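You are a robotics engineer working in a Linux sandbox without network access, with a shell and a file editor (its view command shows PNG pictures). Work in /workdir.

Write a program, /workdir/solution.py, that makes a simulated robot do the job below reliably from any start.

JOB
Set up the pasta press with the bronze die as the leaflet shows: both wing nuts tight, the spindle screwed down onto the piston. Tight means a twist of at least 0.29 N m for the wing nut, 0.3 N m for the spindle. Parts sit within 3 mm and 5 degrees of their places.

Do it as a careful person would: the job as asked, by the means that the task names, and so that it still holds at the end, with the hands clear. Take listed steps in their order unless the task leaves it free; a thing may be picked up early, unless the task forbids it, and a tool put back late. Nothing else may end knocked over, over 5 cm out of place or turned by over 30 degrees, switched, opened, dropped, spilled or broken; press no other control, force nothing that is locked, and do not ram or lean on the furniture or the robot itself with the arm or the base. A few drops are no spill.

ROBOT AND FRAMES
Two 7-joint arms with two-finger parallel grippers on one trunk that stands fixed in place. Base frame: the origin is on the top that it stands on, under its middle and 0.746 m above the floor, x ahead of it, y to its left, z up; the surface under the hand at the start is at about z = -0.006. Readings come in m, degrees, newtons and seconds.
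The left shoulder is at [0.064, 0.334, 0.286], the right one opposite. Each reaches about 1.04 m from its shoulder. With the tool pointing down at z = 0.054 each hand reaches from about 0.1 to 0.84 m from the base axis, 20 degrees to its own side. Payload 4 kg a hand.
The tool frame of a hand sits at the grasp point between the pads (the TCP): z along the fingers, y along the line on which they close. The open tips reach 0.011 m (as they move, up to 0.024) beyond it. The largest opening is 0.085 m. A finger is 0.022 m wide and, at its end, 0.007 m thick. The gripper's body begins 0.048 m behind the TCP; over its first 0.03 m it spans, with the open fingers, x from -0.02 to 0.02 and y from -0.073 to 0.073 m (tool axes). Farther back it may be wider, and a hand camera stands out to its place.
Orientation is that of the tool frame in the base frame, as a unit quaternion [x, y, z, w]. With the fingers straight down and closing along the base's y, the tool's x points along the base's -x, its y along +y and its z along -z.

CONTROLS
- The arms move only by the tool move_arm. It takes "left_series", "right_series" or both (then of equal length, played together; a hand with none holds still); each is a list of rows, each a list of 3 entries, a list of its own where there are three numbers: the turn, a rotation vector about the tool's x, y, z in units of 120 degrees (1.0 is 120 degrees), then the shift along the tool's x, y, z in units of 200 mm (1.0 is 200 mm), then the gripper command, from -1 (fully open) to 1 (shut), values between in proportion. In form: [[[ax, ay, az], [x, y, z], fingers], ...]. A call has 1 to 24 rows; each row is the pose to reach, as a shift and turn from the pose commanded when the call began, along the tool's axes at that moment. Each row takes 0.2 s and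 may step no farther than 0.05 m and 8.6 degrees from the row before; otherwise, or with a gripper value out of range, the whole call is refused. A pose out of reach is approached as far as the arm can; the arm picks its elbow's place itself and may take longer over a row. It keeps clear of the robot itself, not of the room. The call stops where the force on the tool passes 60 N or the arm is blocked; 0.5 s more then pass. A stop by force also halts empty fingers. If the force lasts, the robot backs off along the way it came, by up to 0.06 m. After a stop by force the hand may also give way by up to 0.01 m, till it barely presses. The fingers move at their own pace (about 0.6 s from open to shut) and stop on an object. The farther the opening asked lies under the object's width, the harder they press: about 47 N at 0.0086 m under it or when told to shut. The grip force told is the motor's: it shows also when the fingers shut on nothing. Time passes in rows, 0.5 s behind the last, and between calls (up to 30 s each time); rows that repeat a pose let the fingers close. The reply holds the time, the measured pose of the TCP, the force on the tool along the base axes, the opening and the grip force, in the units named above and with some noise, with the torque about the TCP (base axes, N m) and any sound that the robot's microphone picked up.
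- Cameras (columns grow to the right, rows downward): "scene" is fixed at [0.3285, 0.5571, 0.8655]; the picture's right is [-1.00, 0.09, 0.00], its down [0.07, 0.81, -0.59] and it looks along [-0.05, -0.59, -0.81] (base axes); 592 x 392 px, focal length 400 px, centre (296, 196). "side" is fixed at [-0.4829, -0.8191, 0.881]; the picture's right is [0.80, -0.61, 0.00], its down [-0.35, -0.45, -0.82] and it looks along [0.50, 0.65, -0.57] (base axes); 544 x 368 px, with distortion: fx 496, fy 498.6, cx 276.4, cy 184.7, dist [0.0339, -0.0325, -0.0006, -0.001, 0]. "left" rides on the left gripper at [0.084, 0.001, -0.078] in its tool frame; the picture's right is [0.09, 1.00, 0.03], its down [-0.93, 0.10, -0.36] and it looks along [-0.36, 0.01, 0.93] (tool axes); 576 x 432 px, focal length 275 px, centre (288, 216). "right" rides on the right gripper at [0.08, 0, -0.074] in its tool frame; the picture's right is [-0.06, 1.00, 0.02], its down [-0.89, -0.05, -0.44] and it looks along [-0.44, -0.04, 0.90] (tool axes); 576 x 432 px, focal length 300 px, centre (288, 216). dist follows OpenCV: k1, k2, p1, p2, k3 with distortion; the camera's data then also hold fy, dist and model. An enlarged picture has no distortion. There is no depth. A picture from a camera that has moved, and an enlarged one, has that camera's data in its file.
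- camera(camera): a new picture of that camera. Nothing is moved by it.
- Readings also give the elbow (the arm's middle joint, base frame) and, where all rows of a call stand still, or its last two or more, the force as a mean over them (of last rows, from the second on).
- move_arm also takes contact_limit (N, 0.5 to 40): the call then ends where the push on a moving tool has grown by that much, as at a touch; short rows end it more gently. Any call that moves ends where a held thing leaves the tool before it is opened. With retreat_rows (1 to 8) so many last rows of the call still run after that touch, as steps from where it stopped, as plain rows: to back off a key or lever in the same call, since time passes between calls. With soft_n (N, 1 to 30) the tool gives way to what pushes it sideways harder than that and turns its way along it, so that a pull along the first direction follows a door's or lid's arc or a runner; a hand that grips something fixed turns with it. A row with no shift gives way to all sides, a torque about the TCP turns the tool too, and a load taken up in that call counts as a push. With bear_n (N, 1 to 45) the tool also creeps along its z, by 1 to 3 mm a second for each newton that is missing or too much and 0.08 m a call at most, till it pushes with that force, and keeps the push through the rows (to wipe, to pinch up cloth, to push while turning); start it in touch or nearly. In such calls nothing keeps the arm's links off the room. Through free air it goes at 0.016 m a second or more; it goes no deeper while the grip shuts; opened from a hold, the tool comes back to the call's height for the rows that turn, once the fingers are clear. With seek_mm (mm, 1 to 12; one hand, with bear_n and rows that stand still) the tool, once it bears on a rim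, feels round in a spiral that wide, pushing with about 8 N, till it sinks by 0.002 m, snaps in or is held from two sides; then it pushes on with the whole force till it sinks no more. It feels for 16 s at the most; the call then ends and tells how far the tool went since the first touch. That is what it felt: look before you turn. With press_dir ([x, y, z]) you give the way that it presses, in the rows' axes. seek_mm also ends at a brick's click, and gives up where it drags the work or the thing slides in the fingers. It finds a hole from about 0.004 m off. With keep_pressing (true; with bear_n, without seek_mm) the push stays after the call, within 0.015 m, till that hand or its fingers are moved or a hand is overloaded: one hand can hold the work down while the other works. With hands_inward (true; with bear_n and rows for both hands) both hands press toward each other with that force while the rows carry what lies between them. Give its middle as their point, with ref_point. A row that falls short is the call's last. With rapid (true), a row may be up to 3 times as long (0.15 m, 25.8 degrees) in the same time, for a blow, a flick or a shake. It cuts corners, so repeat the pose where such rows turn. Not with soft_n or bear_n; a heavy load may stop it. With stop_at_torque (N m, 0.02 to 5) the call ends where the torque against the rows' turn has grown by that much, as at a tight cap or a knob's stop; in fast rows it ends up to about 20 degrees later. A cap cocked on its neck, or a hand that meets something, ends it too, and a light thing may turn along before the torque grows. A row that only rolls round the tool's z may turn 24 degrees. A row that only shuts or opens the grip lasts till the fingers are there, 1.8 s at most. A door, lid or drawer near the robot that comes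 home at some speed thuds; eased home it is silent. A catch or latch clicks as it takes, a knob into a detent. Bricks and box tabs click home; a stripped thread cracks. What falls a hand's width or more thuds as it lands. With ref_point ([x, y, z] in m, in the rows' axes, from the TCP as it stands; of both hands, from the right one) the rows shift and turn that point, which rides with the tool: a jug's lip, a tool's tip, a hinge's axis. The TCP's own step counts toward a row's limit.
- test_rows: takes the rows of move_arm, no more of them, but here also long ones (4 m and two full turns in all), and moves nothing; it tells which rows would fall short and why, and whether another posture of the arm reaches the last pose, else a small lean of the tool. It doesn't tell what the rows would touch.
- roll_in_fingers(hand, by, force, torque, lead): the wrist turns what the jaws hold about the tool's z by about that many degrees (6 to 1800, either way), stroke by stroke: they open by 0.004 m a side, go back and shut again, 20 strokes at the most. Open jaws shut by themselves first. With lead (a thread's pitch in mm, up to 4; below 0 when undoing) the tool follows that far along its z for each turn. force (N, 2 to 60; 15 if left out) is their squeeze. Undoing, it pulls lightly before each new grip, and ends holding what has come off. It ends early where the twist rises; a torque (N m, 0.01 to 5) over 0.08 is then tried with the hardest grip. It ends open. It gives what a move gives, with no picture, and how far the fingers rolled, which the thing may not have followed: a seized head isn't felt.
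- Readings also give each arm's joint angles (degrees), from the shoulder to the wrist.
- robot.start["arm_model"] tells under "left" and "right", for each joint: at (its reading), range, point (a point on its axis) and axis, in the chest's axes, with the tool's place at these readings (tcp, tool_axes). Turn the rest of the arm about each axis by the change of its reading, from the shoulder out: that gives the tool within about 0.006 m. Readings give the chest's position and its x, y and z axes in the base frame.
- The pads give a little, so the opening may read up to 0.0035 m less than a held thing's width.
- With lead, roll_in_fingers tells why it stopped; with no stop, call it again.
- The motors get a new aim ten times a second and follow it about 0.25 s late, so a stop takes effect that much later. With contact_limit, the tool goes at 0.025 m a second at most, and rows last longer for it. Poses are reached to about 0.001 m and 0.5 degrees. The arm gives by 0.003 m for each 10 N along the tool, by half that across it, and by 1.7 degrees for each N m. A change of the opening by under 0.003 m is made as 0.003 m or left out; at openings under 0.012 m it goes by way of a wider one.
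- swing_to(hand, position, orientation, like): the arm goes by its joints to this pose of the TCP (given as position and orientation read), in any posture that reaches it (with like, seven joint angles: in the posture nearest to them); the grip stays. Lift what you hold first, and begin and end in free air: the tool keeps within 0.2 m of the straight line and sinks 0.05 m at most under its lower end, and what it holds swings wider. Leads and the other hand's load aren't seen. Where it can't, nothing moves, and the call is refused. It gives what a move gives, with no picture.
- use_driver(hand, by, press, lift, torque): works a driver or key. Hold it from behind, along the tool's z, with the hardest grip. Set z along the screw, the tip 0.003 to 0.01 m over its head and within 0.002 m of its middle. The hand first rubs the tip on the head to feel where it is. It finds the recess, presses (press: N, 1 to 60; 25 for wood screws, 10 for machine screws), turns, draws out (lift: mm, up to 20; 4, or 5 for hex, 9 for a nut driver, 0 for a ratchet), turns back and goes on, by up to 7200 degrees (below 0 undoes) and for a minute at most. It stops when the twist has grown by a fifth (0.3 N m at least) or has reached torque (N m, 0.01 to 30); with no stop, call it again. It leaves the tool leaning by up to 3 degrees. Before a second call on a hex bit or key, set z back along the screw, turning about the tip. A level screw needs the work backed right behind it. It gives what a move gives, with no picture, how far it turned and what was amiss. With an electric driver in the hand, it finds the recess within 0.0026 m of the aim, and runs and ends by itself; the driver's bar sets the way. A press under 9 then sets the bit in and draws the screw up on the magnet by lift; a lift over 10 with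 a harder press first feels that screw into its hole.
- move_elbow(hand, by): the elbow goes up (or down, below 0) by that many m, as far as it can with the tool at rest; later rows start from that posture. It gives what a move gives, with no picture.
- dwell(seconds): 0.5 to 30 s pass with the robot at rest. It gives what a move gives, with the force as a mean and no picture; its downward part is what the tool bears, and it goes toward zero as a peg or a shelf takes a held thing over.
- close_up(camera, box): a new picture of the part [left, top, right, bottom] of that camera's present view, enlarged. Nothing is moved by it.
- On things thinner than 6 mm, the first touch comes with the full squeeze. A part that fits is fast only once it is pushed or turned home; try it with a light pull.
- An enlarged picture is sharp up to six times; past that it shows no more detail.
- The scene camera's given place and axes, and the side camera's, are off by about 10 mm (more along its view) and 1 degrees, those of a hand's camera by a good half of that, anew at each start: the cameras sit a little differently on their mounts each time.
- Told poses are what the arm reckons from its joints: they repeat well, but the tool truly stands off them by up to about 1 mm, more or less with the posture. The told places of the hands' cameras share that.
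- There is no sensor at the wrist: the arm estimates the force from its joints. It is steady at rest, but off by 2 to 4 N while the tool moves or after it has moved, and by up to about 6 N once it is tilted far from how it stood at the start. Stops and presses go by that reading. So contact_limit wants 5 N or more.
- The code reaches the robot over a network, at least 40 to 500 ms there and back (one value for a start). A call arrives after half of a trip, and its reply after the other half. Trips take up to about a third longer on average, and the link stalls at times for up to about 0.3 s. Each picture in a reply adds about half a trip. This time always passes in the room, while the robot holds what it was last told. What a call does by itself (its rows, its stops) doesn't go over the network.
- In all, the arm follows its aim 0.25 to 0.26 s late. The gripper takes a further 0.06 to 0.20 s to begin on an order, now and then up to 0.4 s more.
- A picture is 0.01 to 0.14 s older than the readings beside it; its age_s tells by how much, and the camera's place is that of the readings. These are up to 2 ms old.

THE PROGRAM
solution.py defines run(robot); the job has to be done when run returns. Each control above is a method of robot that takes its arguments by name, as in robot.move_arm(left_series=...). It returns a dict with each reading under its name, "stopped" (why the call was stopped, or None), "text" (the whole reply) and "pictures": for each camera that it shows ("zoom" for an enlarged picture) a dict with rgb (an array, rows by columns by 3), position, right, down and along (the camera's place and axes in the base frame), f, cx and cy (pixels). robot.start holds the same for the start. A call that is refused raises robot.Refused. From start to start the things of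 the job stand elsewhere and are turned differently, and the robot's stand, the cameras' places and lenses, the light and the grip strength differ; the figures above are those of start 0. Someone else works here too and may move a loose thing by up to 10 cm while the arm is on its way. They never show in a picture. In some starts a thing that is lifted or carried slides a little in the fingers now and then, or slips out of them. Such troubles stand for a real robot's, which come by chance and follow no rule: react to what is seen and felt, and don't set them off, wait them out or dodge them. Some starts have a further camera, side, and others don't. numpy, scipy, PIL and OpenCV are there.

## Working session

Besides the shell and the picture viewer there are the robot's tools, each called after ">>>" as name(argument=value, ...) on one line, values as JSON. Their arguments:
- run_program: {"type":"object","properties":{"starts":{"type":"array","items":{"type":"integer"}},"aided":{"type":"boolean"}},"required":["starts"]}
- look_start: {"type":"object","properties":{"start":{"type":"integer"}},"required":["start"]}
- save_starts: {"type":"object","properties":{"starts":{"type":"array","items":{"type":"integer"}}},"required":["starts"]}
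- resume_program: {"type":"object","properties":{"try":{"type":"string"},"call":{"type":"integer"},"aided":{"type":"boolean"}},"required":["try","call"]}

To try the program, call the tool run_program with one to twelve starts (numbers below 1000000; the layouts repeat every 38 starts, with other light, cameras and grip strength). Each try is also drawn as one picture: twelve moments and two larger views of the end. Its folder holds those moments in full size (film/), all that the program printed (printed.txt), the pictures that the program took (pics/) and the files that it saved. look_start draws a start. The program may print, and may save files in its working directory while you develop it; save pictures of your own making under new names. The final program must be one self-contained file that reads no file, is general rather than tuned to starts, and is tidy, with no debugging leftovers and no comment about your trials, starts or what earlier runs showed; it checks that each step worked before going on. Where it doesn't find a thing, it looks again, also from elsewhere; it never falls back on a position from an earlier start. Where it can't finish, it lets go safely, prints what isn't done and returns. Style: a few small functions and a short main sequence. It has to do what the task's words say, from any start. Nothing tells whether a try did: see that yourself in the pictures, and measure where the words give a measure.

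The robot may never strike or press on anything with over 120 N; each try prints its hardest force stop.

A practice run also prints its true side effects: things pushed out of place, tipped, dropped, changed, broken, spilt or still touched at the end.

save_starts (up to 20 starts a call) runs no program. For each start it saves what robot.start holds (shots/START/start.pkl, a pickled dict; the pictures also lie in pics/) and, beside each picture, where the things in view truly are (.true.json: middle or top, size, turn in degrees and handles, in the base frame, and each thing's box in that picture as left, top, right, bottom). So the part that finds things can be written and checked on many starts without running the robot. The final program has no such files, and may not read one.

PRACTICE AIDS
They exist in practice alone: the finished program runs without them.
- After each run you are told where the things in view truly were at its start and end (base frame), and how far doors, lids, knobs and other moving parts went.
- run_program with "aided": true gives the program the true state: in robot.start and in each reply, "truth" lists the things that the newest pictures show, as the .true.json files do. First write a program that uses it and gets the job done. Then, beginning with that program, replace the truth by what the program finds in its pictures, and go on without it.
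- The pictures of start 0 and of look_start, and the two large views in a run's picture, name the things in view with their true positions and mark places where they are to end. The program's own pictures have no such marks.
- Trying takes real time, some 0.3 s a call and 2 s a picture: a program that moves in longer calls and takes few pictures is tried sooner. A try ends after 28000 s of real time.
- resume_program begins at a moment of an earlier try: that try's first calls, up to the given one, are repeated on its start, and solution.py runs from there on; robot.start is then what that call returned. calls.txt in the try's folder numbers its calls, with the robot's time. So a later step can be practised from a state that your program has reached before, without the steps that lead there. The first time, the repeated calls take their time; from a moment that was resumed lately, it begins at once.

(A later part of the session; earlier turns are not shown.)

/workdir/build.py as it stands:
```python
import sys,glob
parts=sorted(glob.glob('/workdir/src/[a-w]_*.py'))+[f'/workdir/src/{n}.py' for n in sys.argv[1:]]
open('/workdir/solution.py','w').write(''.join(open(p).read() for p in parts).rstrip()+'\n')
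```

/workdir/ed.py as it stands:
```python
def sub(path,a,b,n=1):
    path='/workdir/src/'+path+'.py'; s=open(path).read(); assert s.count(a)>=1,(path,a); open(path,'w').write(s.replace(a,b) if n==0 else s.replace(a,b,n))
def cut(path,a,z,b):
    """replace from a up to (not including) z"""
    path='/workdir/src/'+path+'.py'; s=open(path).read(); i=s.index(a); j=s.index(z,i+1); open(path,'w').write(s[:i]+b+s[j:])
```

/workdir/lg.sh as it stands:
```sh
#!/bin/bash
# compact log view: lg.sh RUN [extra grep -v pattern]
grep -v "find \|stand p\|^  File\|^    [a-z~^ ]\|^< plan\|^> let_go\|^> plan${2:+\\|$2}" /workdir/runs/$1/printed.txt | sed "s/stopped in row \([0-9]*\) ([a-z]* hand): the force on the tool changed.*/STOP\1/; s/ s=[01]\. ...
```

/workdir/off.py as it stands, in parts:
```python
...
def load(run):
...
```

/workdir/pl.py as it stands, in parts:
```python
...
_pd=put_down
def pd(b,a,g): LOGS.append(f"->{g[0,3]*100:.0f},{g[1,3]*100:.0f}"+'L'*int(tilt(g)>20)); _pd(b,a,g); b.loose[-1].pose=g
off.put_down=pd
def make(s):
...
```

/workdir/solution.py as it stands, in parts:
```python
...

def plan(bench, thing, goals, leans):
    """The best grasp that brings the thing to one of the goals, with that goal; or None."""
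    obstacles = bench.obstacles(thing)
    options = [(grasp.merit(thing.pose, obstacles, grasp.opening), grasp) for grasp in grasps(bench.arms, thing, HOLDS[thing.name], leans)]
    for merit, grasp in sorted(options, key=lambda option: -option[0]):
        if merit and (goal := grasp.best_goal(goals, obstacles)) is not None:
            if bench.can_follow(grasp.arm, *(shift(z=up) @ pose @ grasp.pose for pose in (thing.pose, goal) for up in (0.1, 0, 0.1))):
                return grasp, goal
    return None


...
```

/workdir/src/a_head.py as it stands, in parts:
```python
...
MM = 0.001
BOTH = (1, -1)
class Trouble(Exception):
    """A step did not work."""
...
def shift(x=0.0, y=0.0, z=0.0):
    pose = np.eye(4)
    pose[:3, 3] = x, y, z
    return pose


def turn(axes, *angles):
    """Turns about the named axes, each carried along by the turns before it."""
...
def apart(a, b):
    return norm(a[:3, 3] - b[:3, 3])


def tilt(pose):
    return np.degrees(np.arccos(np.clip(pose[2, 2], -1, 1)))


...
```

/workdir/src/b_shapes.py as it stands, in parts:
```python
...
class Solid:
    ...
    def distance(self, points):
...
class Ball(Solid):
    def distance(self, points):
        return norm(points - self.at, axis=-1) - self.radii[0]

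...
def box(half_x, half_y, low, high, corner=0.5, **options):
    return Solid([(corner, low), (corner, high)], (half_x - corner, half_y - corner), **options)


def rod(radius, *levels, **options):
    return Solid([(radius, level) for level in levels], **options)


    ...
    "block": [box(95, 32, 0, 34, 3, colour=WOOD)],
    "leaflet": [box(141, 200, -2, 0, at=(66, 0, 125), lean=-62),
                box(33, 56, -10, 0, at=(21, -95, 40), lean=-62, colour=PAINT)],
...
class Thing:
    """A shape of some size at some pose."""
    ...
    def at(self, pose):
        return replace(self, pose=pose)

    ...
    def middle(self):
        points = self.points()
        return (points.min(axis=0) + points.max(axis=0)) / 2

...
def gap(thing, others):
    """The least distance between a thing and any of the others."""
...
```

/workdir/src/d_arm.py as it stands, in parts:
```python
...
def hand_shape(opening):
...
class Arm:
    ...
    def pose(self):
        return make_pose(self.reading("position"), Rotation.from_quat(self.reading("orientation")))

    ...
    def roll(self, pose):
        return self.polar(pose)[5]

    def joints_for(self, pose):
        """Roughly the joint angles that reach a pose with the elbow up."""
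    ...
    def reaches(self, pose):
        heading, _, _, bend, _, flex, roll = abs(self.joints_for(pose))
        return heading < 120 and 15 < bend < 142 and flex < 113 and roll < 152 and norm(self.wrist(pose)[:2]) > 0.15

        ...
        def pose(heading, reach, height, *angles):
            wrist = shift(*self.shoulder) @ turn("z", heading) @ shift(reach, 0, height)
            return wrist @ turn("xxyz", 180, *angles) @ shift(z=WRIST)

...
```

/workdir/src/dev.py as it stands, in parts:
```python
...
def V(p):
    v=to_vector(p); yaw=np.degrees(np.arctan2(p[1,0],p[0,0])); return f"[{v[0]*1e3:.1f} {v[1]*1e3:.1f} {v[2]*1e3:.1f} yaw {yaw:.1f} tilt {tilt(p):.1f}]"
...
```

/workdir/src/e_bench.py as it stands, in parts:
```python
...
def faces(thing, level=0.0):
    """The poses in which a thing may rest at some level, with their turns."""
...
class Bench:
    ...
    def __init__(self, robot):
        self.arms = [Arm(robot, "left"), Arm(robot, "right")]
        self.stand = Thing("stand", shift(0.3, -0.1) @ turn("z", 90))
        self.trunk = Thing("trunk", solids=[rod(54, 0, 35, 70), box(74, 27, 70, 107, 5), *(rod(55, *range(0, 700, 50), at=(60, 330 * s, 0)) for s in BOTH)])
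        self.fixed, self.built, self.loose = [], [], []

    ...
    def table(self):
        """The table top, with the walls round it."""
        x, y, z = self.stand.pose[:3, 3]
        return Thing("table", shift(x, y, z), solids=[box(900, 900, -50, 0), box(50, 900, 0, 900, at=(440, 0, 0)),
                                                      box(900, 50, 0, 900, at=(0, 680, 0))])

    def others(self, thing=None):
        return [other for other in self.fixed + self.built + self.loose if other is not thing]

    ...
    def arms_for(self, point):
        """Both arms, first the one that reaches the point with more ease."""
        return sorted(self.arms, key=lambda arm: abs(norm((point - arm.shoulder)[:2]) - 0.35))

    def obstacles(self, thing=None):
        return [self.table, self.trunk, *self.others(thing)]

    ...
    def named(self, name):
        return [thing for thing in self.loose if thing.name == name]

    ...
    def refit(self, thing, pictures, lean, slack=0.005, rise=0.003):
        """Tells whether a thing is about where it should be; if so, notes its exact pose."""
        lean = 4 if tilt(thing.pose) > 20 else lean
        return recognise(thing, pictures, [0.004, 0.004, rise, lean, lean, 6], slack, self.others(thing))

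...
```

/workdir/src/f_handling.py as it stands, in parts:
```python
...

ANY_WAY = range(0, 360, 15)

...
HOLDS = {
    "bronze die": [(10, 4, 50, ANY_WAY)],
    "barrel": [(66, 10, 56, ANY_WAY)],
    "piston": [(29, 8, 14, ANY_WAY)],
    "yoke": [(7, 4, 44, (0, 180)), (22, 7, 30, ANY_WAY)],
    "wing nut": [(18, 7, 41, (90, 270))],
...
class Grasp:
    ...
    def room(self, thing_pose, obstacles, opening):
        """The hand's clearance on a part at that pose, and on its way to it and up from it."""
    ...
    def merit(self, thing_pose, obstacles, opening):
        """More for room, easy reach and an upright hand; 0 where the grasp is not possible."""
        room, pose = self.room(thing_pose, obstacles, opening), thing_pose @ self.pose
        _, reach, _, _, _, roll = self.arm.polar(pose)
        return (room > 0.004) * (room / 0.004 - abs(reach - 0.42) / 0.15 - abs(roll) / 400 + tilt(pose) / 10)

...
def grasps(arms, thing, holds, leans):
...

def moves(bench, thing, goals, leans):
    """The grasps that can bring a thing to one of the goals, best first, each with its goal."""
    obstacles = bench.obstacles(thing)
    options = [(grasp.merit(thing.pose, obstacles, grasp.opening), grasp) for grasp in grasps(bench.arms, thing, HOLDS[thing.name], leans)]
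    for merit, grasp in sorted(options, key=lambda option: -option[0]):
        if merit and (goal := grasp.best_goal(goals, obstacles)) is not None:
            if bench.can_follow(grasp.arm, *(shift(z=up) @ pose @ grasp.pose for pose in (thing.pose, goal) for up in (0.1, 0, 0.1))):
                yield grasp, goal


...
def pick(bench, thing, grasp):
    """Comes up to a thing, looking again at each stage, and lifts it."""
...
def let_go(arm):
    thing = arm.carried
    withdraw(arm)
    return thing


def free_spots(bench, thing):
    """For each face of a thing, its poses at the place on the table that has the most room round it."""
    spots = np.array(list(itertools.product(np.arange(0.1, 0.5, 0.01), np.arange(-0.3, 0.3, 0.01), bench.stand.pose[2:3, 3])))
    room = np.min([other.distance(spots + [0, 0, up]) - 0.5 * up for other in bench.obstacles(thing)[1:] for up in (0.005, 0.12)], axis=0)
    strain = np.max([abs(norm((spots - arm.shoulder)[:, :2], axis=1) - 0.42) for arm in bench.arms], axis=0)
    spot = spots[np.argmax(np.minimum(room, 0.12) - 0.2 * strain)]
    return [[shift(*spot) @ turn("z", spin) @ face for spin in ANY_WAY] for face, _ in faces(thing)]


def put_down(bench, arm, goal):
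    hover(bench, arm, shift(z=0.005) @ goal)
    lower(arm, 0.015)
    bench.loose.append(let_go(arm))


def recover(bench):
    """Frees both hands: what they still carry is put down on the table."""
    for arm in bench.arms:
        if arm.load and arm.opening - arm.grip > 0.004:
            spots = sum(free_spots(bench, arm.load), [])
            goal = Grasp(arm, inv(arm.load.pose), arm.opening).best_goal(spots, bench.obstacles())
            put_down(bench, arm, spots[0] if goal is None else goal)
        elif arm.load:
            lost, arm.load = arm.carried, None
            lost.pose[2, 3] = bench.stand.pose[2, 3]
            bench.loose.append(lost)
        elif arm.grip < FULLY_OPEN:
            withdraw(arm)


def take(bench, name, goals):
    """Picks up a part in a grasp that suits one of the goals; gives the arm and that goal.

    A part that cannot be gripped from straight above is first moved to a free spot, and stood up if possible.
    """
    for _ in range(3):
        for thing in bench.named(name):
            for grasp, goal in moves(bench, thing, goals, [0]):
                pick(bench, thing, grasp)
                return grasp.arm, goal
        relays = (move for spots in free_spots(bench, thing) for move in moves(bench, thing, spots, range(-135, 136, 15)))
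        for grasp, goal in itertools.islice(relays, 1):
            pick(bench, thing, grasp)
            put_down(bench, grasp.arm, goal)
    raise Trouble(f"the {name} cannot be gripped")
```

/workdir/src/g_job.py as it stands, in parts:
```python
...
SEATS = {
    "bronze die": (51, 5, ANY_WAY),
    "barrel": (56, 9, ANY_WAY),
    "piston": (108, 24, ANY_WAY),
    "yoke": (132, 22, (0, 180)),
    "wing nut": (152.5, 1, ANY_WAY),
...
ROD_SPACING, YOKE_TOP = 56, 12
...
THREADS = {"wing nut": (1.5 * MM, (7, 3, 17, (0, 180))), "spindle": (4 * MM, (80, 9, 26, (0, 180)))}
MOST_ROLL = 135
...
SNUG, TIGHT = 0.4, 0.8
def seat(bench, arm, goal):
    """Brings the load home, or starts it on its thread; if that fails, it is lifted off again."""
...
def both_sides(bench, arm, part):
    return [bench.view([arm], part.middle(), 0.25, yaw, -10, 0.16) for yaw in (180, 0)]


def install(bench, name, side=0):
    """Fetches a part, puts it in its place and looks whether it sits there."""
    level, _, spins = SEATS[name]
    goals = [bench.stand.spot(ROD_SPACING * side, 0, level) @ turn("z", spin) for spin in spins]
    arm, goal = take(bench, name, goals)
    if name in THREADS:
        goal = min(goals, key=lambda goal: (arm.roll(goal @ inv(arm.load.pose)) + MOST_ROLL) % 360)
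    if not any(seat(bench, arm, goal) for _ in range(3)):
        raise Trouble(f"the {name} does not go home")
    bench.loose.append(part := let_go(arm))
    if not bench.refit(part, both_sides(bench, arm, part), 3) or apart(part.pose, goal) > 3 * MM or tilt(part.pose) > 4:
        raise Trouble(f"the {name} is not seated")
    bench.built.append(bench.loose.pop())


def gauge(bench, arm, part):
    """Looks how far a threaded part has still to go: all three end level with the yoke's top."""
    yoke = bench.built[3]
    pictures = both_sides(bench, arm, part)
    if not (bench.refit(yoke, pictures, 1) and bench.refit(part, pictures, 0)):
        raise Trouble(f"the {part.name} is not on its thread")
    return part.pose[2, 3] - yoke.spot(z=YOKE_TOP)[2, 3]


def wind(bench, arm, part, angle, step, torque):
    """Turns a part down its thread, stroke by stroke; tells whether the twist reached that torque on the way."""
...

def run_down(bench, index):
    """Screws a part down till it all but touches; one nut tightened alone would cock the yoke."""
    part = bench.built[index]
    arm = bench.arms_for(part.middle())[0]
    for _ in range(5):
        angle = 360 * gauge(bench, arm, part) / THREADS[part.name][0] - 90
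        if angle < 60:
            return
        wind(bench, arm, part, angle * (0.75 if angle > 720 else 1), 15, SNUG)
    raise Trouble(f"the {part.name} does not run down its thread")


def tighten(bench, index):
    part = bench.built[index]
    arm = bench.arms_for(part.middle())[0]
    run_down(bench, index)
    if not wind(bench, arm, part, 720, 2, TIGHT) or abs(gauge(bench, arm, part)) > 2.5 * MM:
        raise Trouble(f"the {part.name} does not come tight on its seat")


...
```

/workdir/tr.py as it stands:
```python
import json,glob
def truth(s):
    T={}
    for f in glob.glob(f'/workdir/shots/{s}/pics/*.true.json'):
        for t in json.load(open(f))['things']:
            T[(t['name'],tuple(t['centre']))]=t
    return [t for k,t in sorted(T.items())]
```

View /workdir/v/a.png

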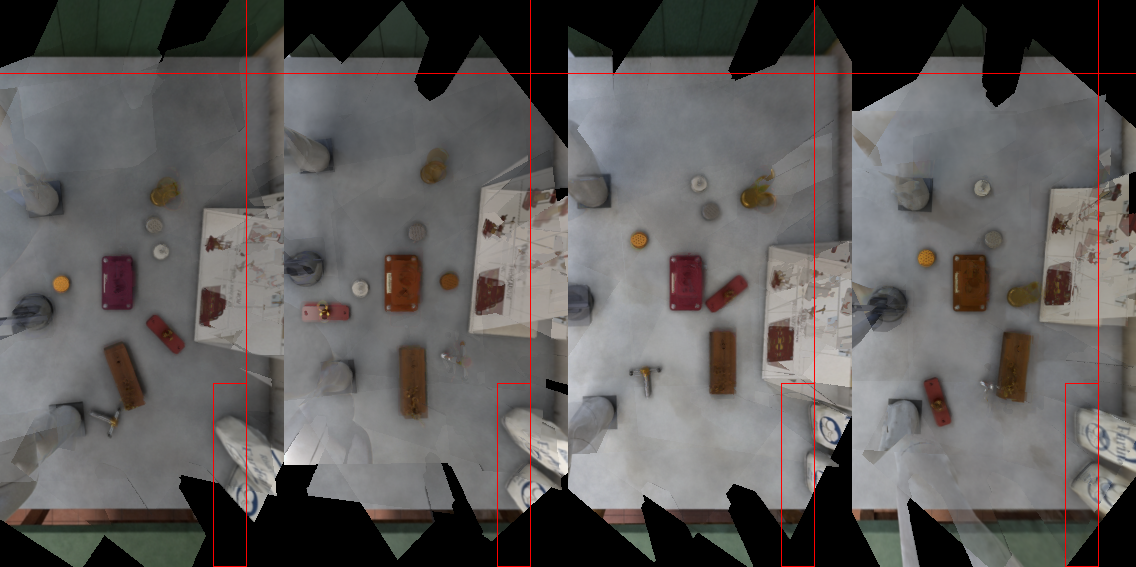

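```bash
cd /workdir && cat > e1.py <<'E'
from ed import *
cut('e_bench','''        """The table top, with the walls round it."""''','    def others','''        """The table top with the walls and stores round it; the stand is bolted square to it."""
        return Thing("table", self.stand.pose @ turn("z", -90))

''')
sub('b_shapes','''    "leaflet": [''','''    "table": [box(900, 900, -50, 0), box(50, 900, 0, 900, at=(490, 0, 0)), box(900, 50, 0, 900, at=(0, 710, 0)),
              box(100, 250, 0, 210, at=(380, -560, 0))],
    "trunk": [rod(54, 0, 35, 70), box(74, 27, 70, 107, 5),
              *(rod(50, *range(0, 700, 50), at=(60, 330 * s, 0)) for s in BOTH)],
    "leaflet": [''')
cut('e_bench','        self.trunk = ','        self.fixed, self.built','')
sub('e_bench','self.table, self.trunk,','self.table, Thing("trunk"),')
cut('f_handling','def take(','    """Picks up a part in a','''def relay(bench, thing):
    """Stands a thing up on a free spot, or else lays it there so that it can be stood up next."""
    upright, *other_faces = free_spots(bench, thing)
    move = plan(bench, thing, upright, ANY_LEAN)
    if not move:
        goals = [pose for face in other_faces for pose in face[::2] if plan(bench, thing.at(pose), upright, ANY_LEAN)]
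        move = plan(bench, thing, goals, ANY_LEAN)
    if not move:
        raise Trouble(f"the {thing.name} cannot be gripped")
    grasp, goal = move
    pick(bench, thing, grasp)
    put_down(bench, grasp.arm, goal)


def take(bench, name, goals):
''')
s=open('src/f_handling.py').read()
open('src/f_handling.py','w').write(s[:s.index('def take')]+'''def take(bench, name, goals):
    """Picks up a part from straight above, in a grasp that suits one of the goals; gives the arm and that goal."""
    for _ in range(4):
        thing = bench.named(name)[0]
        if move := plan(bench, thing, goals, [0]):
            grasp, goal = move
            pick(bench, thing, grasp)
            return grasp.arm, goal
        relay(bench, thing)
    raise Trouble(f"the {name} cannot be gripped from above")


''')
sub('f_handling','''def moves(bench, thing, goals, leans):
    """The grasps that can bring a thing to one of the goals, best first, each with its goal."""''','''def plan(bench, thing, goals, leans):
    """The best grasp that brings the thing to one of the goals, with that goal; or None."""''')
sub('f_handling','''                yield grasp, goal
''','''                return grasp, goal
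    return None
''')
sub('f_handling','ANY_WAY = range(0, 360, 15)','ANY_WAY, ANY_LEAN = range(0, 360, 15), range(-135, 136, 15)')
sub('f_handling','    bench.loose.append(let_go(arm))\n','    bench.loose.insert(0, let_go(arm))\n')
E
python3 e1.py; sed -i 's/b.trunk/Thing("trunk")/' pl.py; export OMP_NUM_THREADS=1 OPENBLAS_NUM_THREADS=1; timeout 570 python3 pl.py 0;  python3 -c "
from tr import truth
print([t for t in truth(8) if t['name'] in('wing nut','parts block')])"
```

```text
0/0 16s br:r0 | ba:l0 | pi:l0 | yo:r0w29 | wi:l0 | wi:l0 | sp:r40 ->43,3 l0
0/1 15s br:r0 | ba:l0 | pi:l0 | yo:l0w31 | wi:r45 ->28,27 FAIL@267,-447 | wi:r0 | sp:r0
0/2 23s br:r0 | ba:r0 | pi:l0 | yo:r0w30 | wi:r0 | wi:r0 | sp:l40 ->24,-23 l0
0/3 61s br:r15 ->42,4 FAIL@214,377 | ba:l0 | pi:l0 | yo:l0w28 | wi:r0 | wi:r0 | sp:l4 ->41,12L FAIL@309,108
0/4 19s br:l0 | ba:r0 (fly 22 stand unreach 5) | pi:r0 | yo:l0w44 | wi:r0 | wi:r0 | sp:l0
0/5 18s br:r0 | ba:l0 | pi:l0 | yo:l0w29 | wi:r0 | wi:r0 | sp:l40 ->23,-19 l0
0/6 22s br:r0 | ba:l0 | pi:l15 ->41,5 FAIL@261,357 | yo:l0w45 | wi:FAIL@349,-213 | wi:r0 | sp:l0
0/8 22s br:l0 | ba:l0 | pi:r0 | yo:r0w31 | wi:FAIL@178,-332 | wi:l15 ->37,-19 FAIL@185,-386 | sp:r40 ->29,29 r0
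0/10 21s br:r0 | ba:l15 ->46,7 l0 | pi:l0 | yo:l0w29 | wi:r0 | wi:r0 | sp:r40 ->22,-17 l0
0/11 58s br:r15 ->26,29 FAIL@197,371 | ba:r0 | pi:l0 | yo:r0w30 | wi:r0 | wi:r0 | sp:l4 ->22,-15L FAIL@214,-264
0/12 18s br:r0 | ba:r0 | pi:r0 | yo:l0w28 | wi:r0 | wi:r15 ->30,15 FAIL@282,-410 | sp:r40 ->43,1 l0
0/14 55s br:r0 | ba:l0 | pi:r0 | yo:l0w42 | wi:l0 | wi:r0 | sp:l4 ->42,6L FAIL@326,131
0/15 54s br:r0 | ba:l0 | pi:l0 | yo:l0w29 | wi:r0 | wi:r0 | sp:r10 ->33,30L FAIL@285,-249
0/17 24s br:l0 | ba:r0 | pi:l0 | yo:l15w30 ->28,27 r0w30 | wi:r0 | wi:r0 | sp:r40 ->28,27 r0
0/19 64s br:r0 | ba:l15 ->42,-1 r0 | pi:l0 | yo:r0w29 | wi:r0 | wi:r0 | sp:r4 ->27,-16L FAIL@177,152
[{'name': 'parts block', 'centre': [0.19, -0.31, 0.02], 'size': [0.195, 0.066, 0.043], 'yaw': -84.0, 'tilt': 0, 'foot_top_z': [-0.002, 0.041], 'box': [0, 0, 43, 9]}, {'name': 'wing nut', 'centre': [0.178, -0.332, 0.045], 'size': [0.043, 0.017, 0.024], 'yaw': 23.0, 'tilt': 0, 'foot_top_z': [0.033, 0.056]}, {'name': 'wing nut', 'centre': [0.185, -0.386, 0.045], 'size': [0.043, 0.017, 0.024], 'yaw': 141.0, 'tilt': 0, 'foot_top_z': [0.033, 0.056]}]
```

```bash
cd /workdir && sed -i 's/b.loose\[-1\].pose=g/b.loose[0].pose=g/' pl.py; cat > q.py <<'E'
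from pl import *
b=make(8); th=b.named('wing nut')[0]; b.loose.remove(b.named('wing nut')[1]); ob=b.obstacles(th)
for g in grasps(b.arms,th,HOLDS[th.name],range(-45,46,15)):
    p=th.pose@g.pose
    print(g.arm.side,V(p),g.arm.joints_for(p).round(),g.arm.reaches(p),min((round(gap(hand_shape(g.opening).at(p),[o])*1e3,1),o.name) for o in ob),g.room(th.pose,ob,g.opening))
E
python3 q.py
```

```text
left [182.2 -341.9 62.2 yaw -67.0 tilt 135.0] [ 77.  90.   0.   0.   0. 134. -13.] False (np.float64(7.1), 'block') 0.0
left [173.8 -322.1 62.2 yaw 113.0 tilt 135.0] [ 86.  49.   0. 106.   0.  22. 154.] False (np.float64(-11.7), 'trunk') 0.0
left [181.0 -339.0 64.6 yaw -67.0 tilt 150.0] [ 77.  87.   0.   0.   0. 123. -12.] False (np.float64(7.6), 'block') 0.0
left [175.0 -325.0 64.6 yaw 113.0 tilt 150.0] [ 84.  47.   0.  92.   0.  15. 161.] False (np.float64(-11.7), 'trunk') 0.0
left [179.5 -335.6 66.2 yaw -67.0 tilt 165.0] [ 78.  84.   0.   0.   0. 111. -12.] False (np.float64(8.8), 'trunk') 0.0
left [176.5 -328.4 66.2 yaw 113.0 tilt 165.0] [ 82.  52.   0.  73.   0.  41. 165.] False (np.float64(-11.4), 'trunk') 0.0
left [178.0 -332.0 66.7 yaw -67.0 tilt 180.0] [ 80.  63.   0.  46.   0.  71. -13.] True (np.float64(-0.2), 'trunk') 0.0
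left [178.0 -332.0 66.7 yaw 113.0 tilt 180.0] [ 80.  63.   0.  46.   0.  71. 167.] False (np.float64(-0.2), 'trunk') 0.0
left [176.5 -328.4 66.2 yaw -67.0 tilt 165.0] [ 82.  52.   0.  73.   0.  41. -15.] True (np.float64(-11.4), 'trunk') 0.0
left [179.5 -335.6 66.2 yaw 113.0 tilt 165.0] [ 78.  84.   0.   0.   0. 111. 168.] False (np.float64(8.8), 'trunk') 0.0
left [175.0 -325.0 64.6 yaw -67.0 tilt 150.0] [ 84.  47.   0.  92.   0.  15. -19.] True (np.float64(-11.7), 'trunk') 0.0
left [181.0 -339.0 64.6 yaw 113.0 tilt 150.0] [ 77.  87.   0.   0.   0. 123. 168.] False (np.float64(7.6), 'block') 0.0
left [173.8 -322.1 62.2 yaw -67.0 tilt 135.0] [ 86.  49.   0. 106.   0.  22. -26.] True (np.float64(-11.7), 'trunk') 0.0
left [182.2 -341.9 62.2 yaw 113.0 tilt 135.0] [ 77.  90.   0.   0.   0. 134. 167.] False (np.float64(7.1), 'block') 0.0
right [182.2 -341.9 62.2 yaw -67.0 tilt 135.0] [-46.  43.   0. 135.   0.  47. -29.] True (np.float64(7.1), 'block') 0.01194419894944866
right [173.8 -322.1 62.2 yaw 113.0 tilt 135.0] [ 82.  45.   0. 151.   0.  32.  40.] False (np.float64(-11.7), 'trunk') 0.0
right [181.0 -339.0 64.6 yaw -67.0 tilt 150.0] [-40.  31.   0. 145.   0.  33. -31.] False (np.float64(7.6), 'block') 0.0
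right [175.0 -325.0 64.6 yaw 113.0 tilt 150.0] [ 70.  33.   0. 160.   0.  22.  47.] False (np.float64(-11.7), 'trunk') 0.0
right [179.5 -335.6 66.2 yaw -67.0 tilt 165.0] [-28.  21.   0. 155.   0.  18. -40.] False (np.float64(8.8), 'trunk') 0.0
right [176.5 -328.4 66.2 yaw 113.0 tilt 165.0] [ 42.  22.   0. 166.   0.  15.  72.] False (np.float64(-11.4), 'trunk') 0.0
right [178.0 -332.0 66.7 yaw -67.0 tilt 180.0] [ -1.  16.   0. 164.   0.   0. -66.] False (np.float64(-0.2), 'trunk') 0.0
right [178.0 -332.0 66.7 yaw 113.0 tilt 180.0] [ -1.  16.   0. 164.   0.   0. 114.] False (np.float64(-0.2), 'trunk') 0.0
right [176.5 -328.4 66.2 yaw -67.0 tilt 165.0] [  42.   22.    0.  166.    0.   15. -108.] False (np.float64(-11.4), 'trunk') 0.0
right [179.5 -335.6 66.2 yaw 113.0 tilt 165.0] [-28.  21.   0. 155.   0.  18. 140.] False (np.float64(8.8), 'trunk') 0.0
right [175.0 -325.0 64.6 yaw -67.0 tilt 150.0] [  70.   33.    0.  160.    0.   22. -133.] False (np.float64(-11.7), 'trunk') 0.0
right [181.0 -339.0 64.6 yaw 113.0 tilt 150.0] [-40.  31.   0. 145.   0.  33. 149.] False (np.float64(7.6), 'block') 0.0
right [173.8 -322.1 62.2 yaw -67.0 tilt 135.0] [  82.   45.    0.  151.    0.   32. -140.] False (np.float64(-11.7), 'trunk') 0.0
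right [182.2 -341.9 62.2 yaw 113.0 tilt 135.0] [-46.  43.   0. 135.   0.  47. 151.] True (np.float64(7.1), 'block') 0.0
```

```bash
cd /workdir && cat > e1.py <<'E'
from ed import *
cut('f_handling','def free_spots','def put_down','''def free_spots(bench, thing):
    """Upright poses at each of the few places on the table that have the most room round them."""
    spots = np.array(list(itertools.product(np.arange(0.1, 0.5, 0.01), np.arange(-0.3, 0.3, 0.01), bench.stand.pose[2:3, 3])))
    room = np.min([other.distance(spots + [0, 0, up]) - up / 2 for other in bench.obstacles(thing)[1:] for up in (0.005, 0.12)], axis=0)
    strain = np.max([abs(norm((spots - arm.shoulder)[:, :2], axis=1) - 0.42) for arm in bench.arms], axis=0)
    worth = np.minimum(room, 0.12) - 0.2 * strain
    for _ in range(4):
        spot = spots[worth.argmax()]
        worth[norm(spots - spot, axis=1) < 0.1] = -1
        yield [shift(*spot) @ turn("z", spin) for spin in ANY_WAY]


''')
sub('f_handling','spots = sum(free_spots(bench, arm.load), [])','spots = [pose @ face for pose in next(free_spots(bench, arm.load)) for face, _ in faces(arm.load)]')
s=open('src/f_handling.py').read()
open('src/f_handling.py','w').write(s[:s.index('def relay')]+'''def stopovers(bench, thing):
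    """Moves that stand a thing up on a free spot; then such as lay it there so that it can be stood up next."""
    for (face, _), upright in itertools.product(faces(thing), free_spots(bench, thing)):
        goals = [pose @ face for pose in upright]
        if tilt(face):
            goals = [goal for goal in goals[::3] if plan(bench, thing.at(goal), upright, ANY_LEAN)]
        yield plan(bench, thing, goals, ANY_LEAN)


def take(bench, name, goals):
    """Picks up a part from straight above, if need be after moving it; gives the arm and the goal that suits it."""
    for _ in range(4):
        for thing, grasp, goal in filter(None, (plan(bench, thing, goals, [0]) for thing in bench.named(name))):
            pick(bench, thing, grasp)
            return grasp.arm, goal
        for thing, grasp, goal in filter(None, (move for thing in bench.named(name) for move in stopovers(bench, thing))):
            pick(bench, thing, grasp)
            put_down(bench, grasp.arm, goal)
            break
    raise Trouble(f"the {name} cannot be gripped")


''')
sub('f_handling','                return grasp, goal\n','                return thing, grasp, goal\n')
sub('f_handling','"""The best grasp that brings the thing to one of the goals, with that goal; or None."""','"""The thing, the best grasp that brings it to one of the goals, and that goal; or None."""')
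sub('f_handling','    bench.loose.insert(0, let_go(arm))\n','    bench.loose.append(let_go(arm))\n')
E
python3 e1.py; sed -i 's/b.loose\[0\].pose=g/b.loose[-1].pose=g/' pl.py; export OMP_NUM_THREADS=1 OPENBLAS_NUM_THREADS=1; timeout 570 python3 pl.py 0
```

```text
0/0 18s br:r0 | ba:l0 | pi:l0 | yo:r0w29 | wi:l0 | wi:l0 | sp:r40 ->43,3 l0
0/1 20s br:r0 | ba:l0 | pi:l0 | yo:l0w31 | wi:r45 ->28,27 r0 | wi:r15 ->28,27 r0 | sp:r0
0/2 25s br:r0 | ba:r0 | pi:l0 | yo:r0w30 | wi:r0 | wi:r0 | sp:l40 ->24,-23 l0
0/3 41s br:r15 ->42,4 l0 | ba:l0 | pi:l0 | yo:l0w28 | wi:r0 | wi:r0 | sp:l4 ->41,12L r40 ->41,6 l0
0/4 20s br:l0 | ba:r0 (fly 22 stand unreach 5) | pi:r0 | yo:l0w44 | wi:r0 | wi:r0 | sp:l0
0/5 19s br:r0 | ba:l0 | pi:l0 | yo:l0w29 | wi:r0 | wi:r0 | sp:l40 ->23,-19 l0
0/6 26s br:r0 | ba:l0 | pi:l15 ->41,5 l0 | yo:l0w31 | wi:r0 | wi:r0 | sp:l0
0/8 30s br:l0 | ba:l0 | pi:r0 | yo:r0w31 | wi:l15 ->37,-19 r0 | wi:FAIL@178,-332 | sp:r40 ->40,-30 r0
0/10 22s br:r0 | ba:l15 ->46,7 l0 | pi:l0 | yo:l0w43 | wi:r0 | wi:r0 | sp:r40 ->22,-17 l0
0/11 41s br:r15 ->26,29 r0 | ba:r0 | pi:l0 | yo:l0w30 | wi:r0 | wi:r0 | sp:l4 ->21,-16L r40 ->25,-20 l0
0/12 20s br:r0 | ba:r0 | pi:r0 | yo:l0w28 | wi:r0 | wi:r15 ->30,15 r0 | sp:r40 ->30,15 r0
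0/14 40s br:r0 | ba:l0 | pi:r0 | yo:l0w42 | wi:l0 | wi:r0 | sp:l4 ->42,6L r40 ->42,0 r0
0/15 36s br:r0 | ba:l0 | pi:l0 | yo:l0w29 | wi:r0 | wi:r0 | sp:r10 ->24,31L l40 ->28,27 r0
0/17 25s br:l0 | ba:r0 | pi:l0 | yo:l15w30 ->28,27 r0w30 | wi:r0 | wi:r0 | sp:r40 ->28,27 r0
0/19 45s br:r0 | ba:l15 ->42,-1 r0 | pi:l0 | yo:l0w29 | wi:r0 | wi:r0 | sp:r4 ->27,-16L l40 ->21,-16 l0<string>:872: UserWarning: Gimbal lock detected. Setting third angle to zero since it is not possible to uniquely determine all angles.
```

```bash
cd /workdir && cat > q.py <<'E'
from pl import *
b=make(8); th=b.named('wing nut')[0]; b.loose=[t for t in b.loose if t is th or t.name in('block','steel die','spindle')]; ob=b.obstacles(th)
print([V(t.pose) for t in b.loose])
for g in grasps(b.arms,th,HOLDS[th.name],ANY_LEAN):
    p=th.pose@g.pose
    if g.merit(th.pose,ob,g.opening):
        print(g.arm.side,V(p),g.merit(th.pose,ob,g.opening))
        for S in free_spots(b,th):
            print(V(S[0]),[(int(g.arm.reaches(s@g.pose)),min((round(gap(hand_shape(g.opening).at(s@g.pose),[o])*1e3),o.name) for o in ob)) for s in S[::4]])
E
python3 q.py
```

```text
['[190.0 -310.0 -2.0 yaw -84.0 tilt 0.0]', '[379.0 11.6 5.4 yaw -157.0 tilt 85.5]', '[278.0 151.0 -2.0 yaw -107.0 tilt 0.0]', '[178.0 -332.0 33.0 yaw 23.0 tilt 0.0]']
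right [182.2 -341.9 62.2 yaw -67.0 tilt 135.0] 15.599162568415997
[370.0 -190.0 -2.0 yaw 0.0 tilt 0.0] [(1, (0, 'table')), (1, (-41, 'table')), (1, (-6, 'leaflet')), (1, (0, 'table')), (1, (0, 'table')), (0, (-8, 'trunk'))]
[400.0 -300.0 -2.0 yaw 0.0 tilt 0.0] [(1, (0, 'table')), (1, (-57, 'table')), (1, (-3, 'table')), (1, (0, 'table')), (0, (0, 'table')), (0, (0, 'table'))]
[380.0 -50.0 -2.0 yaw 0.0 tilt 0.0] [(1, (0, 'table')), (1, (-12, 'leaflet')), (1, (-15, 'leaflet')), (1, (-4, 'spindle')), (1, (-9, 'stand')), (0, (0, 'table'))]
[370.0 290.0 -2.0 yaw 0.0 tilt 0.0] [(1, (0, 'table')), (1, (-1, 'leaflet')), (0, (-8, 'leaflet')), (0, (0, 'table')), (0, (0, 'table')), (1, (0, 'table'))]
```

```bash
cd /workdir && cat > e1.py <<'E'
from ed import *
sub('f_handling','range(-135, 136, 15)','range(-135, 136, 10)')
sub('d_arm','roll < 152','roll < 160')
cut('g_job','def install','def gauge','''def is_home(part, goal):
    x, y, z = (part.pose - goal)[:3, 3]
    return np.hypot(x, y) < 3 * MM and -25 * MM < z < 3 * MM and tilt(part.pose) < 4


def install(bench, name, side=0):
    """Fetches a part, puts it in its place and looks whether it sits there."""
    level, _, spins = SEATS[name]
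    goals = [bench.stand.spot(ROD_SPACING * side, 0, level) @ turn("z", spin) for spin in spins]
    part = min(bench.named(name), key=lambda thing: apart(thing.pose, goals[0]))
    if not is_home(part, goals[0]):
        arm, goal = take(bench, name, goals)
        if name in THREADS:
            goal = min(goals, key=lambda goal: (arm.roll(goal @ inv(arm.load.pose)) + MOST_ROLL) % 360)
        if not any(seat(bench, arm, goal) for _ in range(3)):
            raise Trouble(f"the {name} does not go home")
        bench.loose.append(part := let_go(arm))
        if not (bench.refit(part, both_sides(bench, arm, part), 3) and is_home(part, goal)):
            raise Trouble(f"the {name} is not seated")
    bench.loose.remove(part)
    bench.built.append(part)


''')
cut('g_job','def run_down','def tighten','''def run_down(bench, index):
    """Screws a part down till it all but touches; one nut tightened alone would cock the yoke."""
    part = bench.built[index]
    arm = bench.arms_for(part.middle())[0]
    snug = False
    for _ in range(5):
        height = gauge(bench, arm, part)
        angle = 360 * height / THREADS[part.name][0] - 90
        if angle < 60 or (snug and height < 2 * MM):
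            return
        snug = wind(bench, arm, part, angle * (0.75 if angle > 720 else 1), 15, SNUG)
    raise Trouble(f"the {part.name} does not run down its thread")


''')
E
python3 e1.py; ./lg.sh 028_start0 | sed -n '/> tighten/,/install.*spindle/p' | grep -v "fit.*wing nut\| cl \[\|> gauge" | cut -c1-170 | sed "s/{'bear_n': 5, 'stop_at_torque': /b/; s/{'stop_at_torque': /s/; s/moved.*//" | tail -58
```

```text
< gauge 0.00289
> wind c477 t1019 r932   wing nut[248.0 8.3 134.8 y-126.3 t0.0] 603.29675 15 0.40000
   c482 t1041 l b0.4} [248.0 8.1 162.0 y165.2 t179.8] F[-0.2, 0.7, 3.6] T[0.0, -0.12, 0.23] w15.9 g41.2  
   c490 t1061 l b0.4} [247.7 8.3 160.6 y165.7 t179.9] F[-0.4, 1.1, 4.7] T[0.2, -0.05, 0.26] w15.9 g42.8  
   c497 t1083 l b0.4} [248.3 8.4 160.5 y-167.8 t179.7] F[0.8, 0.4, 1.2] T[-0.14, 0.02, 0.11] w15.9 g41.4 TORQ12
   c498 t1086 l s0.4} [248.3 8.4 160.5 y-174.2 t179.7] F[0.5, 0.1, -0.5] T[-0.13, 0.18, 0.23] w15.9 g42.0 TORQ9
< wind True
   fit#85 yoke p[88, 89] q=0.78 [252.7 61.4 119.4 y-95.8 t1.0] 
< gauge 0.00110
> wind c508 t1105 r1034   wing nut[247.7 8.3 131.9 y6.5 t0.0] 173.50869 15 0.40000
   c513 t1120 l b0.4} [247.4 8.4 160.0 y1.4 t179.9] F[-0.2, -1.4, 0.0] T[0.03, -0.03, -0.08] w15.9 g42.9 TORQ3
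   c514 t1122 l s0.4} [247.4 8.4 160.0 y0.3 t179.9] F[-0.1, -1.7, -0.6] T[-0.02, -0.26, 0.1] w15.9 g43.0 TORQ3
< wind True
   fit#90 yoke p[90, 91] q=0.78 [252.7 61.8 119.9 y-95.8 t0.9] 
< gauge 0.00106
> wind c523 t1136 r1062   wing nut[247.8 8.7 132.4 y0.4 t0.0] 163.40565 15 0.40000
   c528 t1151 l b0.4} [247.5 8.3 161.0 y-6.4 t179.8] F[0.7, -1.3, 0.1] T[-0.15, 0.08, 0.01] w15.9 g44.5 TORQ3
   c529 t1154 l s0.4} [247.5 8.4 161.0 y-11.4 t179.8] F[1.5, -0.2, -0.4] T[-0.21, 0.16, 0.07] w15.9 g44.8 TORQ7
< wind True
   fit#95 yoke p[92, 93] q=0.78 [252.7 61.7 120.4 y-95.8 t0.6] 
< gauge 0.00103
> wind c538 t1168 r1092   wing nut[247.9 8.6 132.8 y-10.9 t0.0] 156.19026 15 0.40000
   c543 t1183 l b0.4} [247.8 8.4 160.9 y-14.8 t179.8] F[1.4, -0.2, -0.3] T[-0.33, 0.26, 0.24] w15.9 g42.8 TORQ2
   c544 t1184 l s0.4} [247.8 8.4 160.8 y-15.6 t179.8] F[1.2, 1.2, -0.7] T[-0.25, 0.22, 0.08] w15.9 g42.7 TORQ3
< wind True
Trouble: the wing nut does not run down its thread
> recover c546 t1188 r1110 
> tighten c548 t1191 r1112  5
> run_down c548 t1191 r1112  5
   fit#100 yoke p[94, 95] q=0.78 [252.7 61.7 120.5 y-95.8 t0.4] 
< gauge 0.00128
> wind c555 t1202 r1121   wing nut[247.8 8.5 133.2 y-15.6 t0.0] 217.49418 15 0.40000
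   c559 t1216 l b0.4} [247.8 8.7 161.5 y-35.5 t179.8] F[1.4, 0.1, -0.8] T[-0.08, 0.13, 0.14] w15.9 g44.8 TORQ3
   c560 t1218 l s0.4} [247.8 8.7 161.5 y-36.0 t179.8] F[0.7, -0.1, -0.3] T[0.04, 0.14, 0.17] w15.9 g45.0 TORQ3
< wind True
   fit#105 yoke p[96, 97] q=0.77 [252.8 61.7 119.9 y-95.8 t0.6] 
< gauge 0.00006
> wind c569 t1232 r1150   wing nut[248.1 8.5 131.3 y-36.0 t0.0] 720 2 0.80000
   c573 t1252 l b0.8} [248.2 7.3 158.5 y-82.7 t179.8] F[-0.8, -1.4, 3.6] T[-0.19, 0.11, 0.68] w15.9 g42.4  
   c574 t1257 l b0.8} [247.7 7.8 158.7 y-130.6 t179.6] F[-0.6, -0.5, 4.5] T[0.02, 0.22, 0.41] w15.9 g43.3  
   c575 t1264 l b0.8} [247.3 8.3 158.4 y-178.5 t179.8] F[-2.4, -1.8, 4.6] T[0.39, -0.1, 0.72] w16.5 g44.5  
   c576 t1267 l b0.8} [247.3 8.4 158.3 y165.6 t179.8] F[-2.4, -2.6, 4.5] T[0.65, -0.3, 0.51] w16.5 g44.6  
   c584 t1288 l b0.8} [248.4 8.3 158.5 y-49.8 t179.6] F[-0.5, -1.3, -1.8] T[-0.23, -0.64, 0.88] w16.5 g44.3 TORQ20
   c585 t1290 l s0.8} [248.4 8.3 158.4 y-49.7 t179.5] F[-0.5, -0.4, -0.9] T[-0.05, -0.41, 0.34] w15.9 g43.9 TORQ3
< wind True
   fit#110 yoke p[98, 99] q=0.78 [252.7 61.6 120.2 y-95.8 t0.3] 
< gauge 0.00073
> tighten c594 t1305 r1256  4
> run_down c594 t1305 r1256  4
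   fit#115 yoke p[100, 101] q=0.78 [252.8 61.7 119.9 y-95.9 t0.4] 
< gauge 0.00007
> wind c602 t1322 r1268   wing nut[258.8 114.6 131.4 y11.4 t0.0] 720 2 0.80000
   c607 t1341 l b0.8} [259.1 114.6 159.4 y-16.8 t179.7] F[-1.0, -1.0, -0.6] T[0.27, -0.25, 0.3] w15.9 g39.9 TORQ16
   c608 t1343 l s0.8} [259.0 114.6 159.4 y-17.4 t179.7] F[-1.2, -0.9, -0.9] T[0.2, -0.38, 0.76] w15.9 g40.4 TORQ4
< wind True
   fit#120 yoke p[102, 103] q=0.79 [253.0 61.8 120.2 y-95.7 t0.3] 
< gauge 0.00038
> install c617 t1357 r1308  spindle
```

```bash
cd /workdir && python3 build.py dev && python3 -m pyflakes solution.py 2>/dev/null | head; export OMP_NUM_THREADS=1 OPENBLAS_NUM_THREADS=1; timeout 200 python3 pl.py 0 8 3; (python3 pl.py 1,2,3 > v/pl.txt 2>&1 &)
```

```text
0/8 26s br:l0 | ba:l0 | pi:r0 | yo:r0w31 | wi:r35 ->37,-19 r0 | wi:l15 ->37,-19 r0 | sp:r30 ->37,-19 r0
0/3 49s br:r5 ->42,4 l0 | ba:l0 | pi:l0 | yo:l0w28 | wi:r0 | wi:r0 | sp:l0 ->45,2L r30 ->41,6 l0
```

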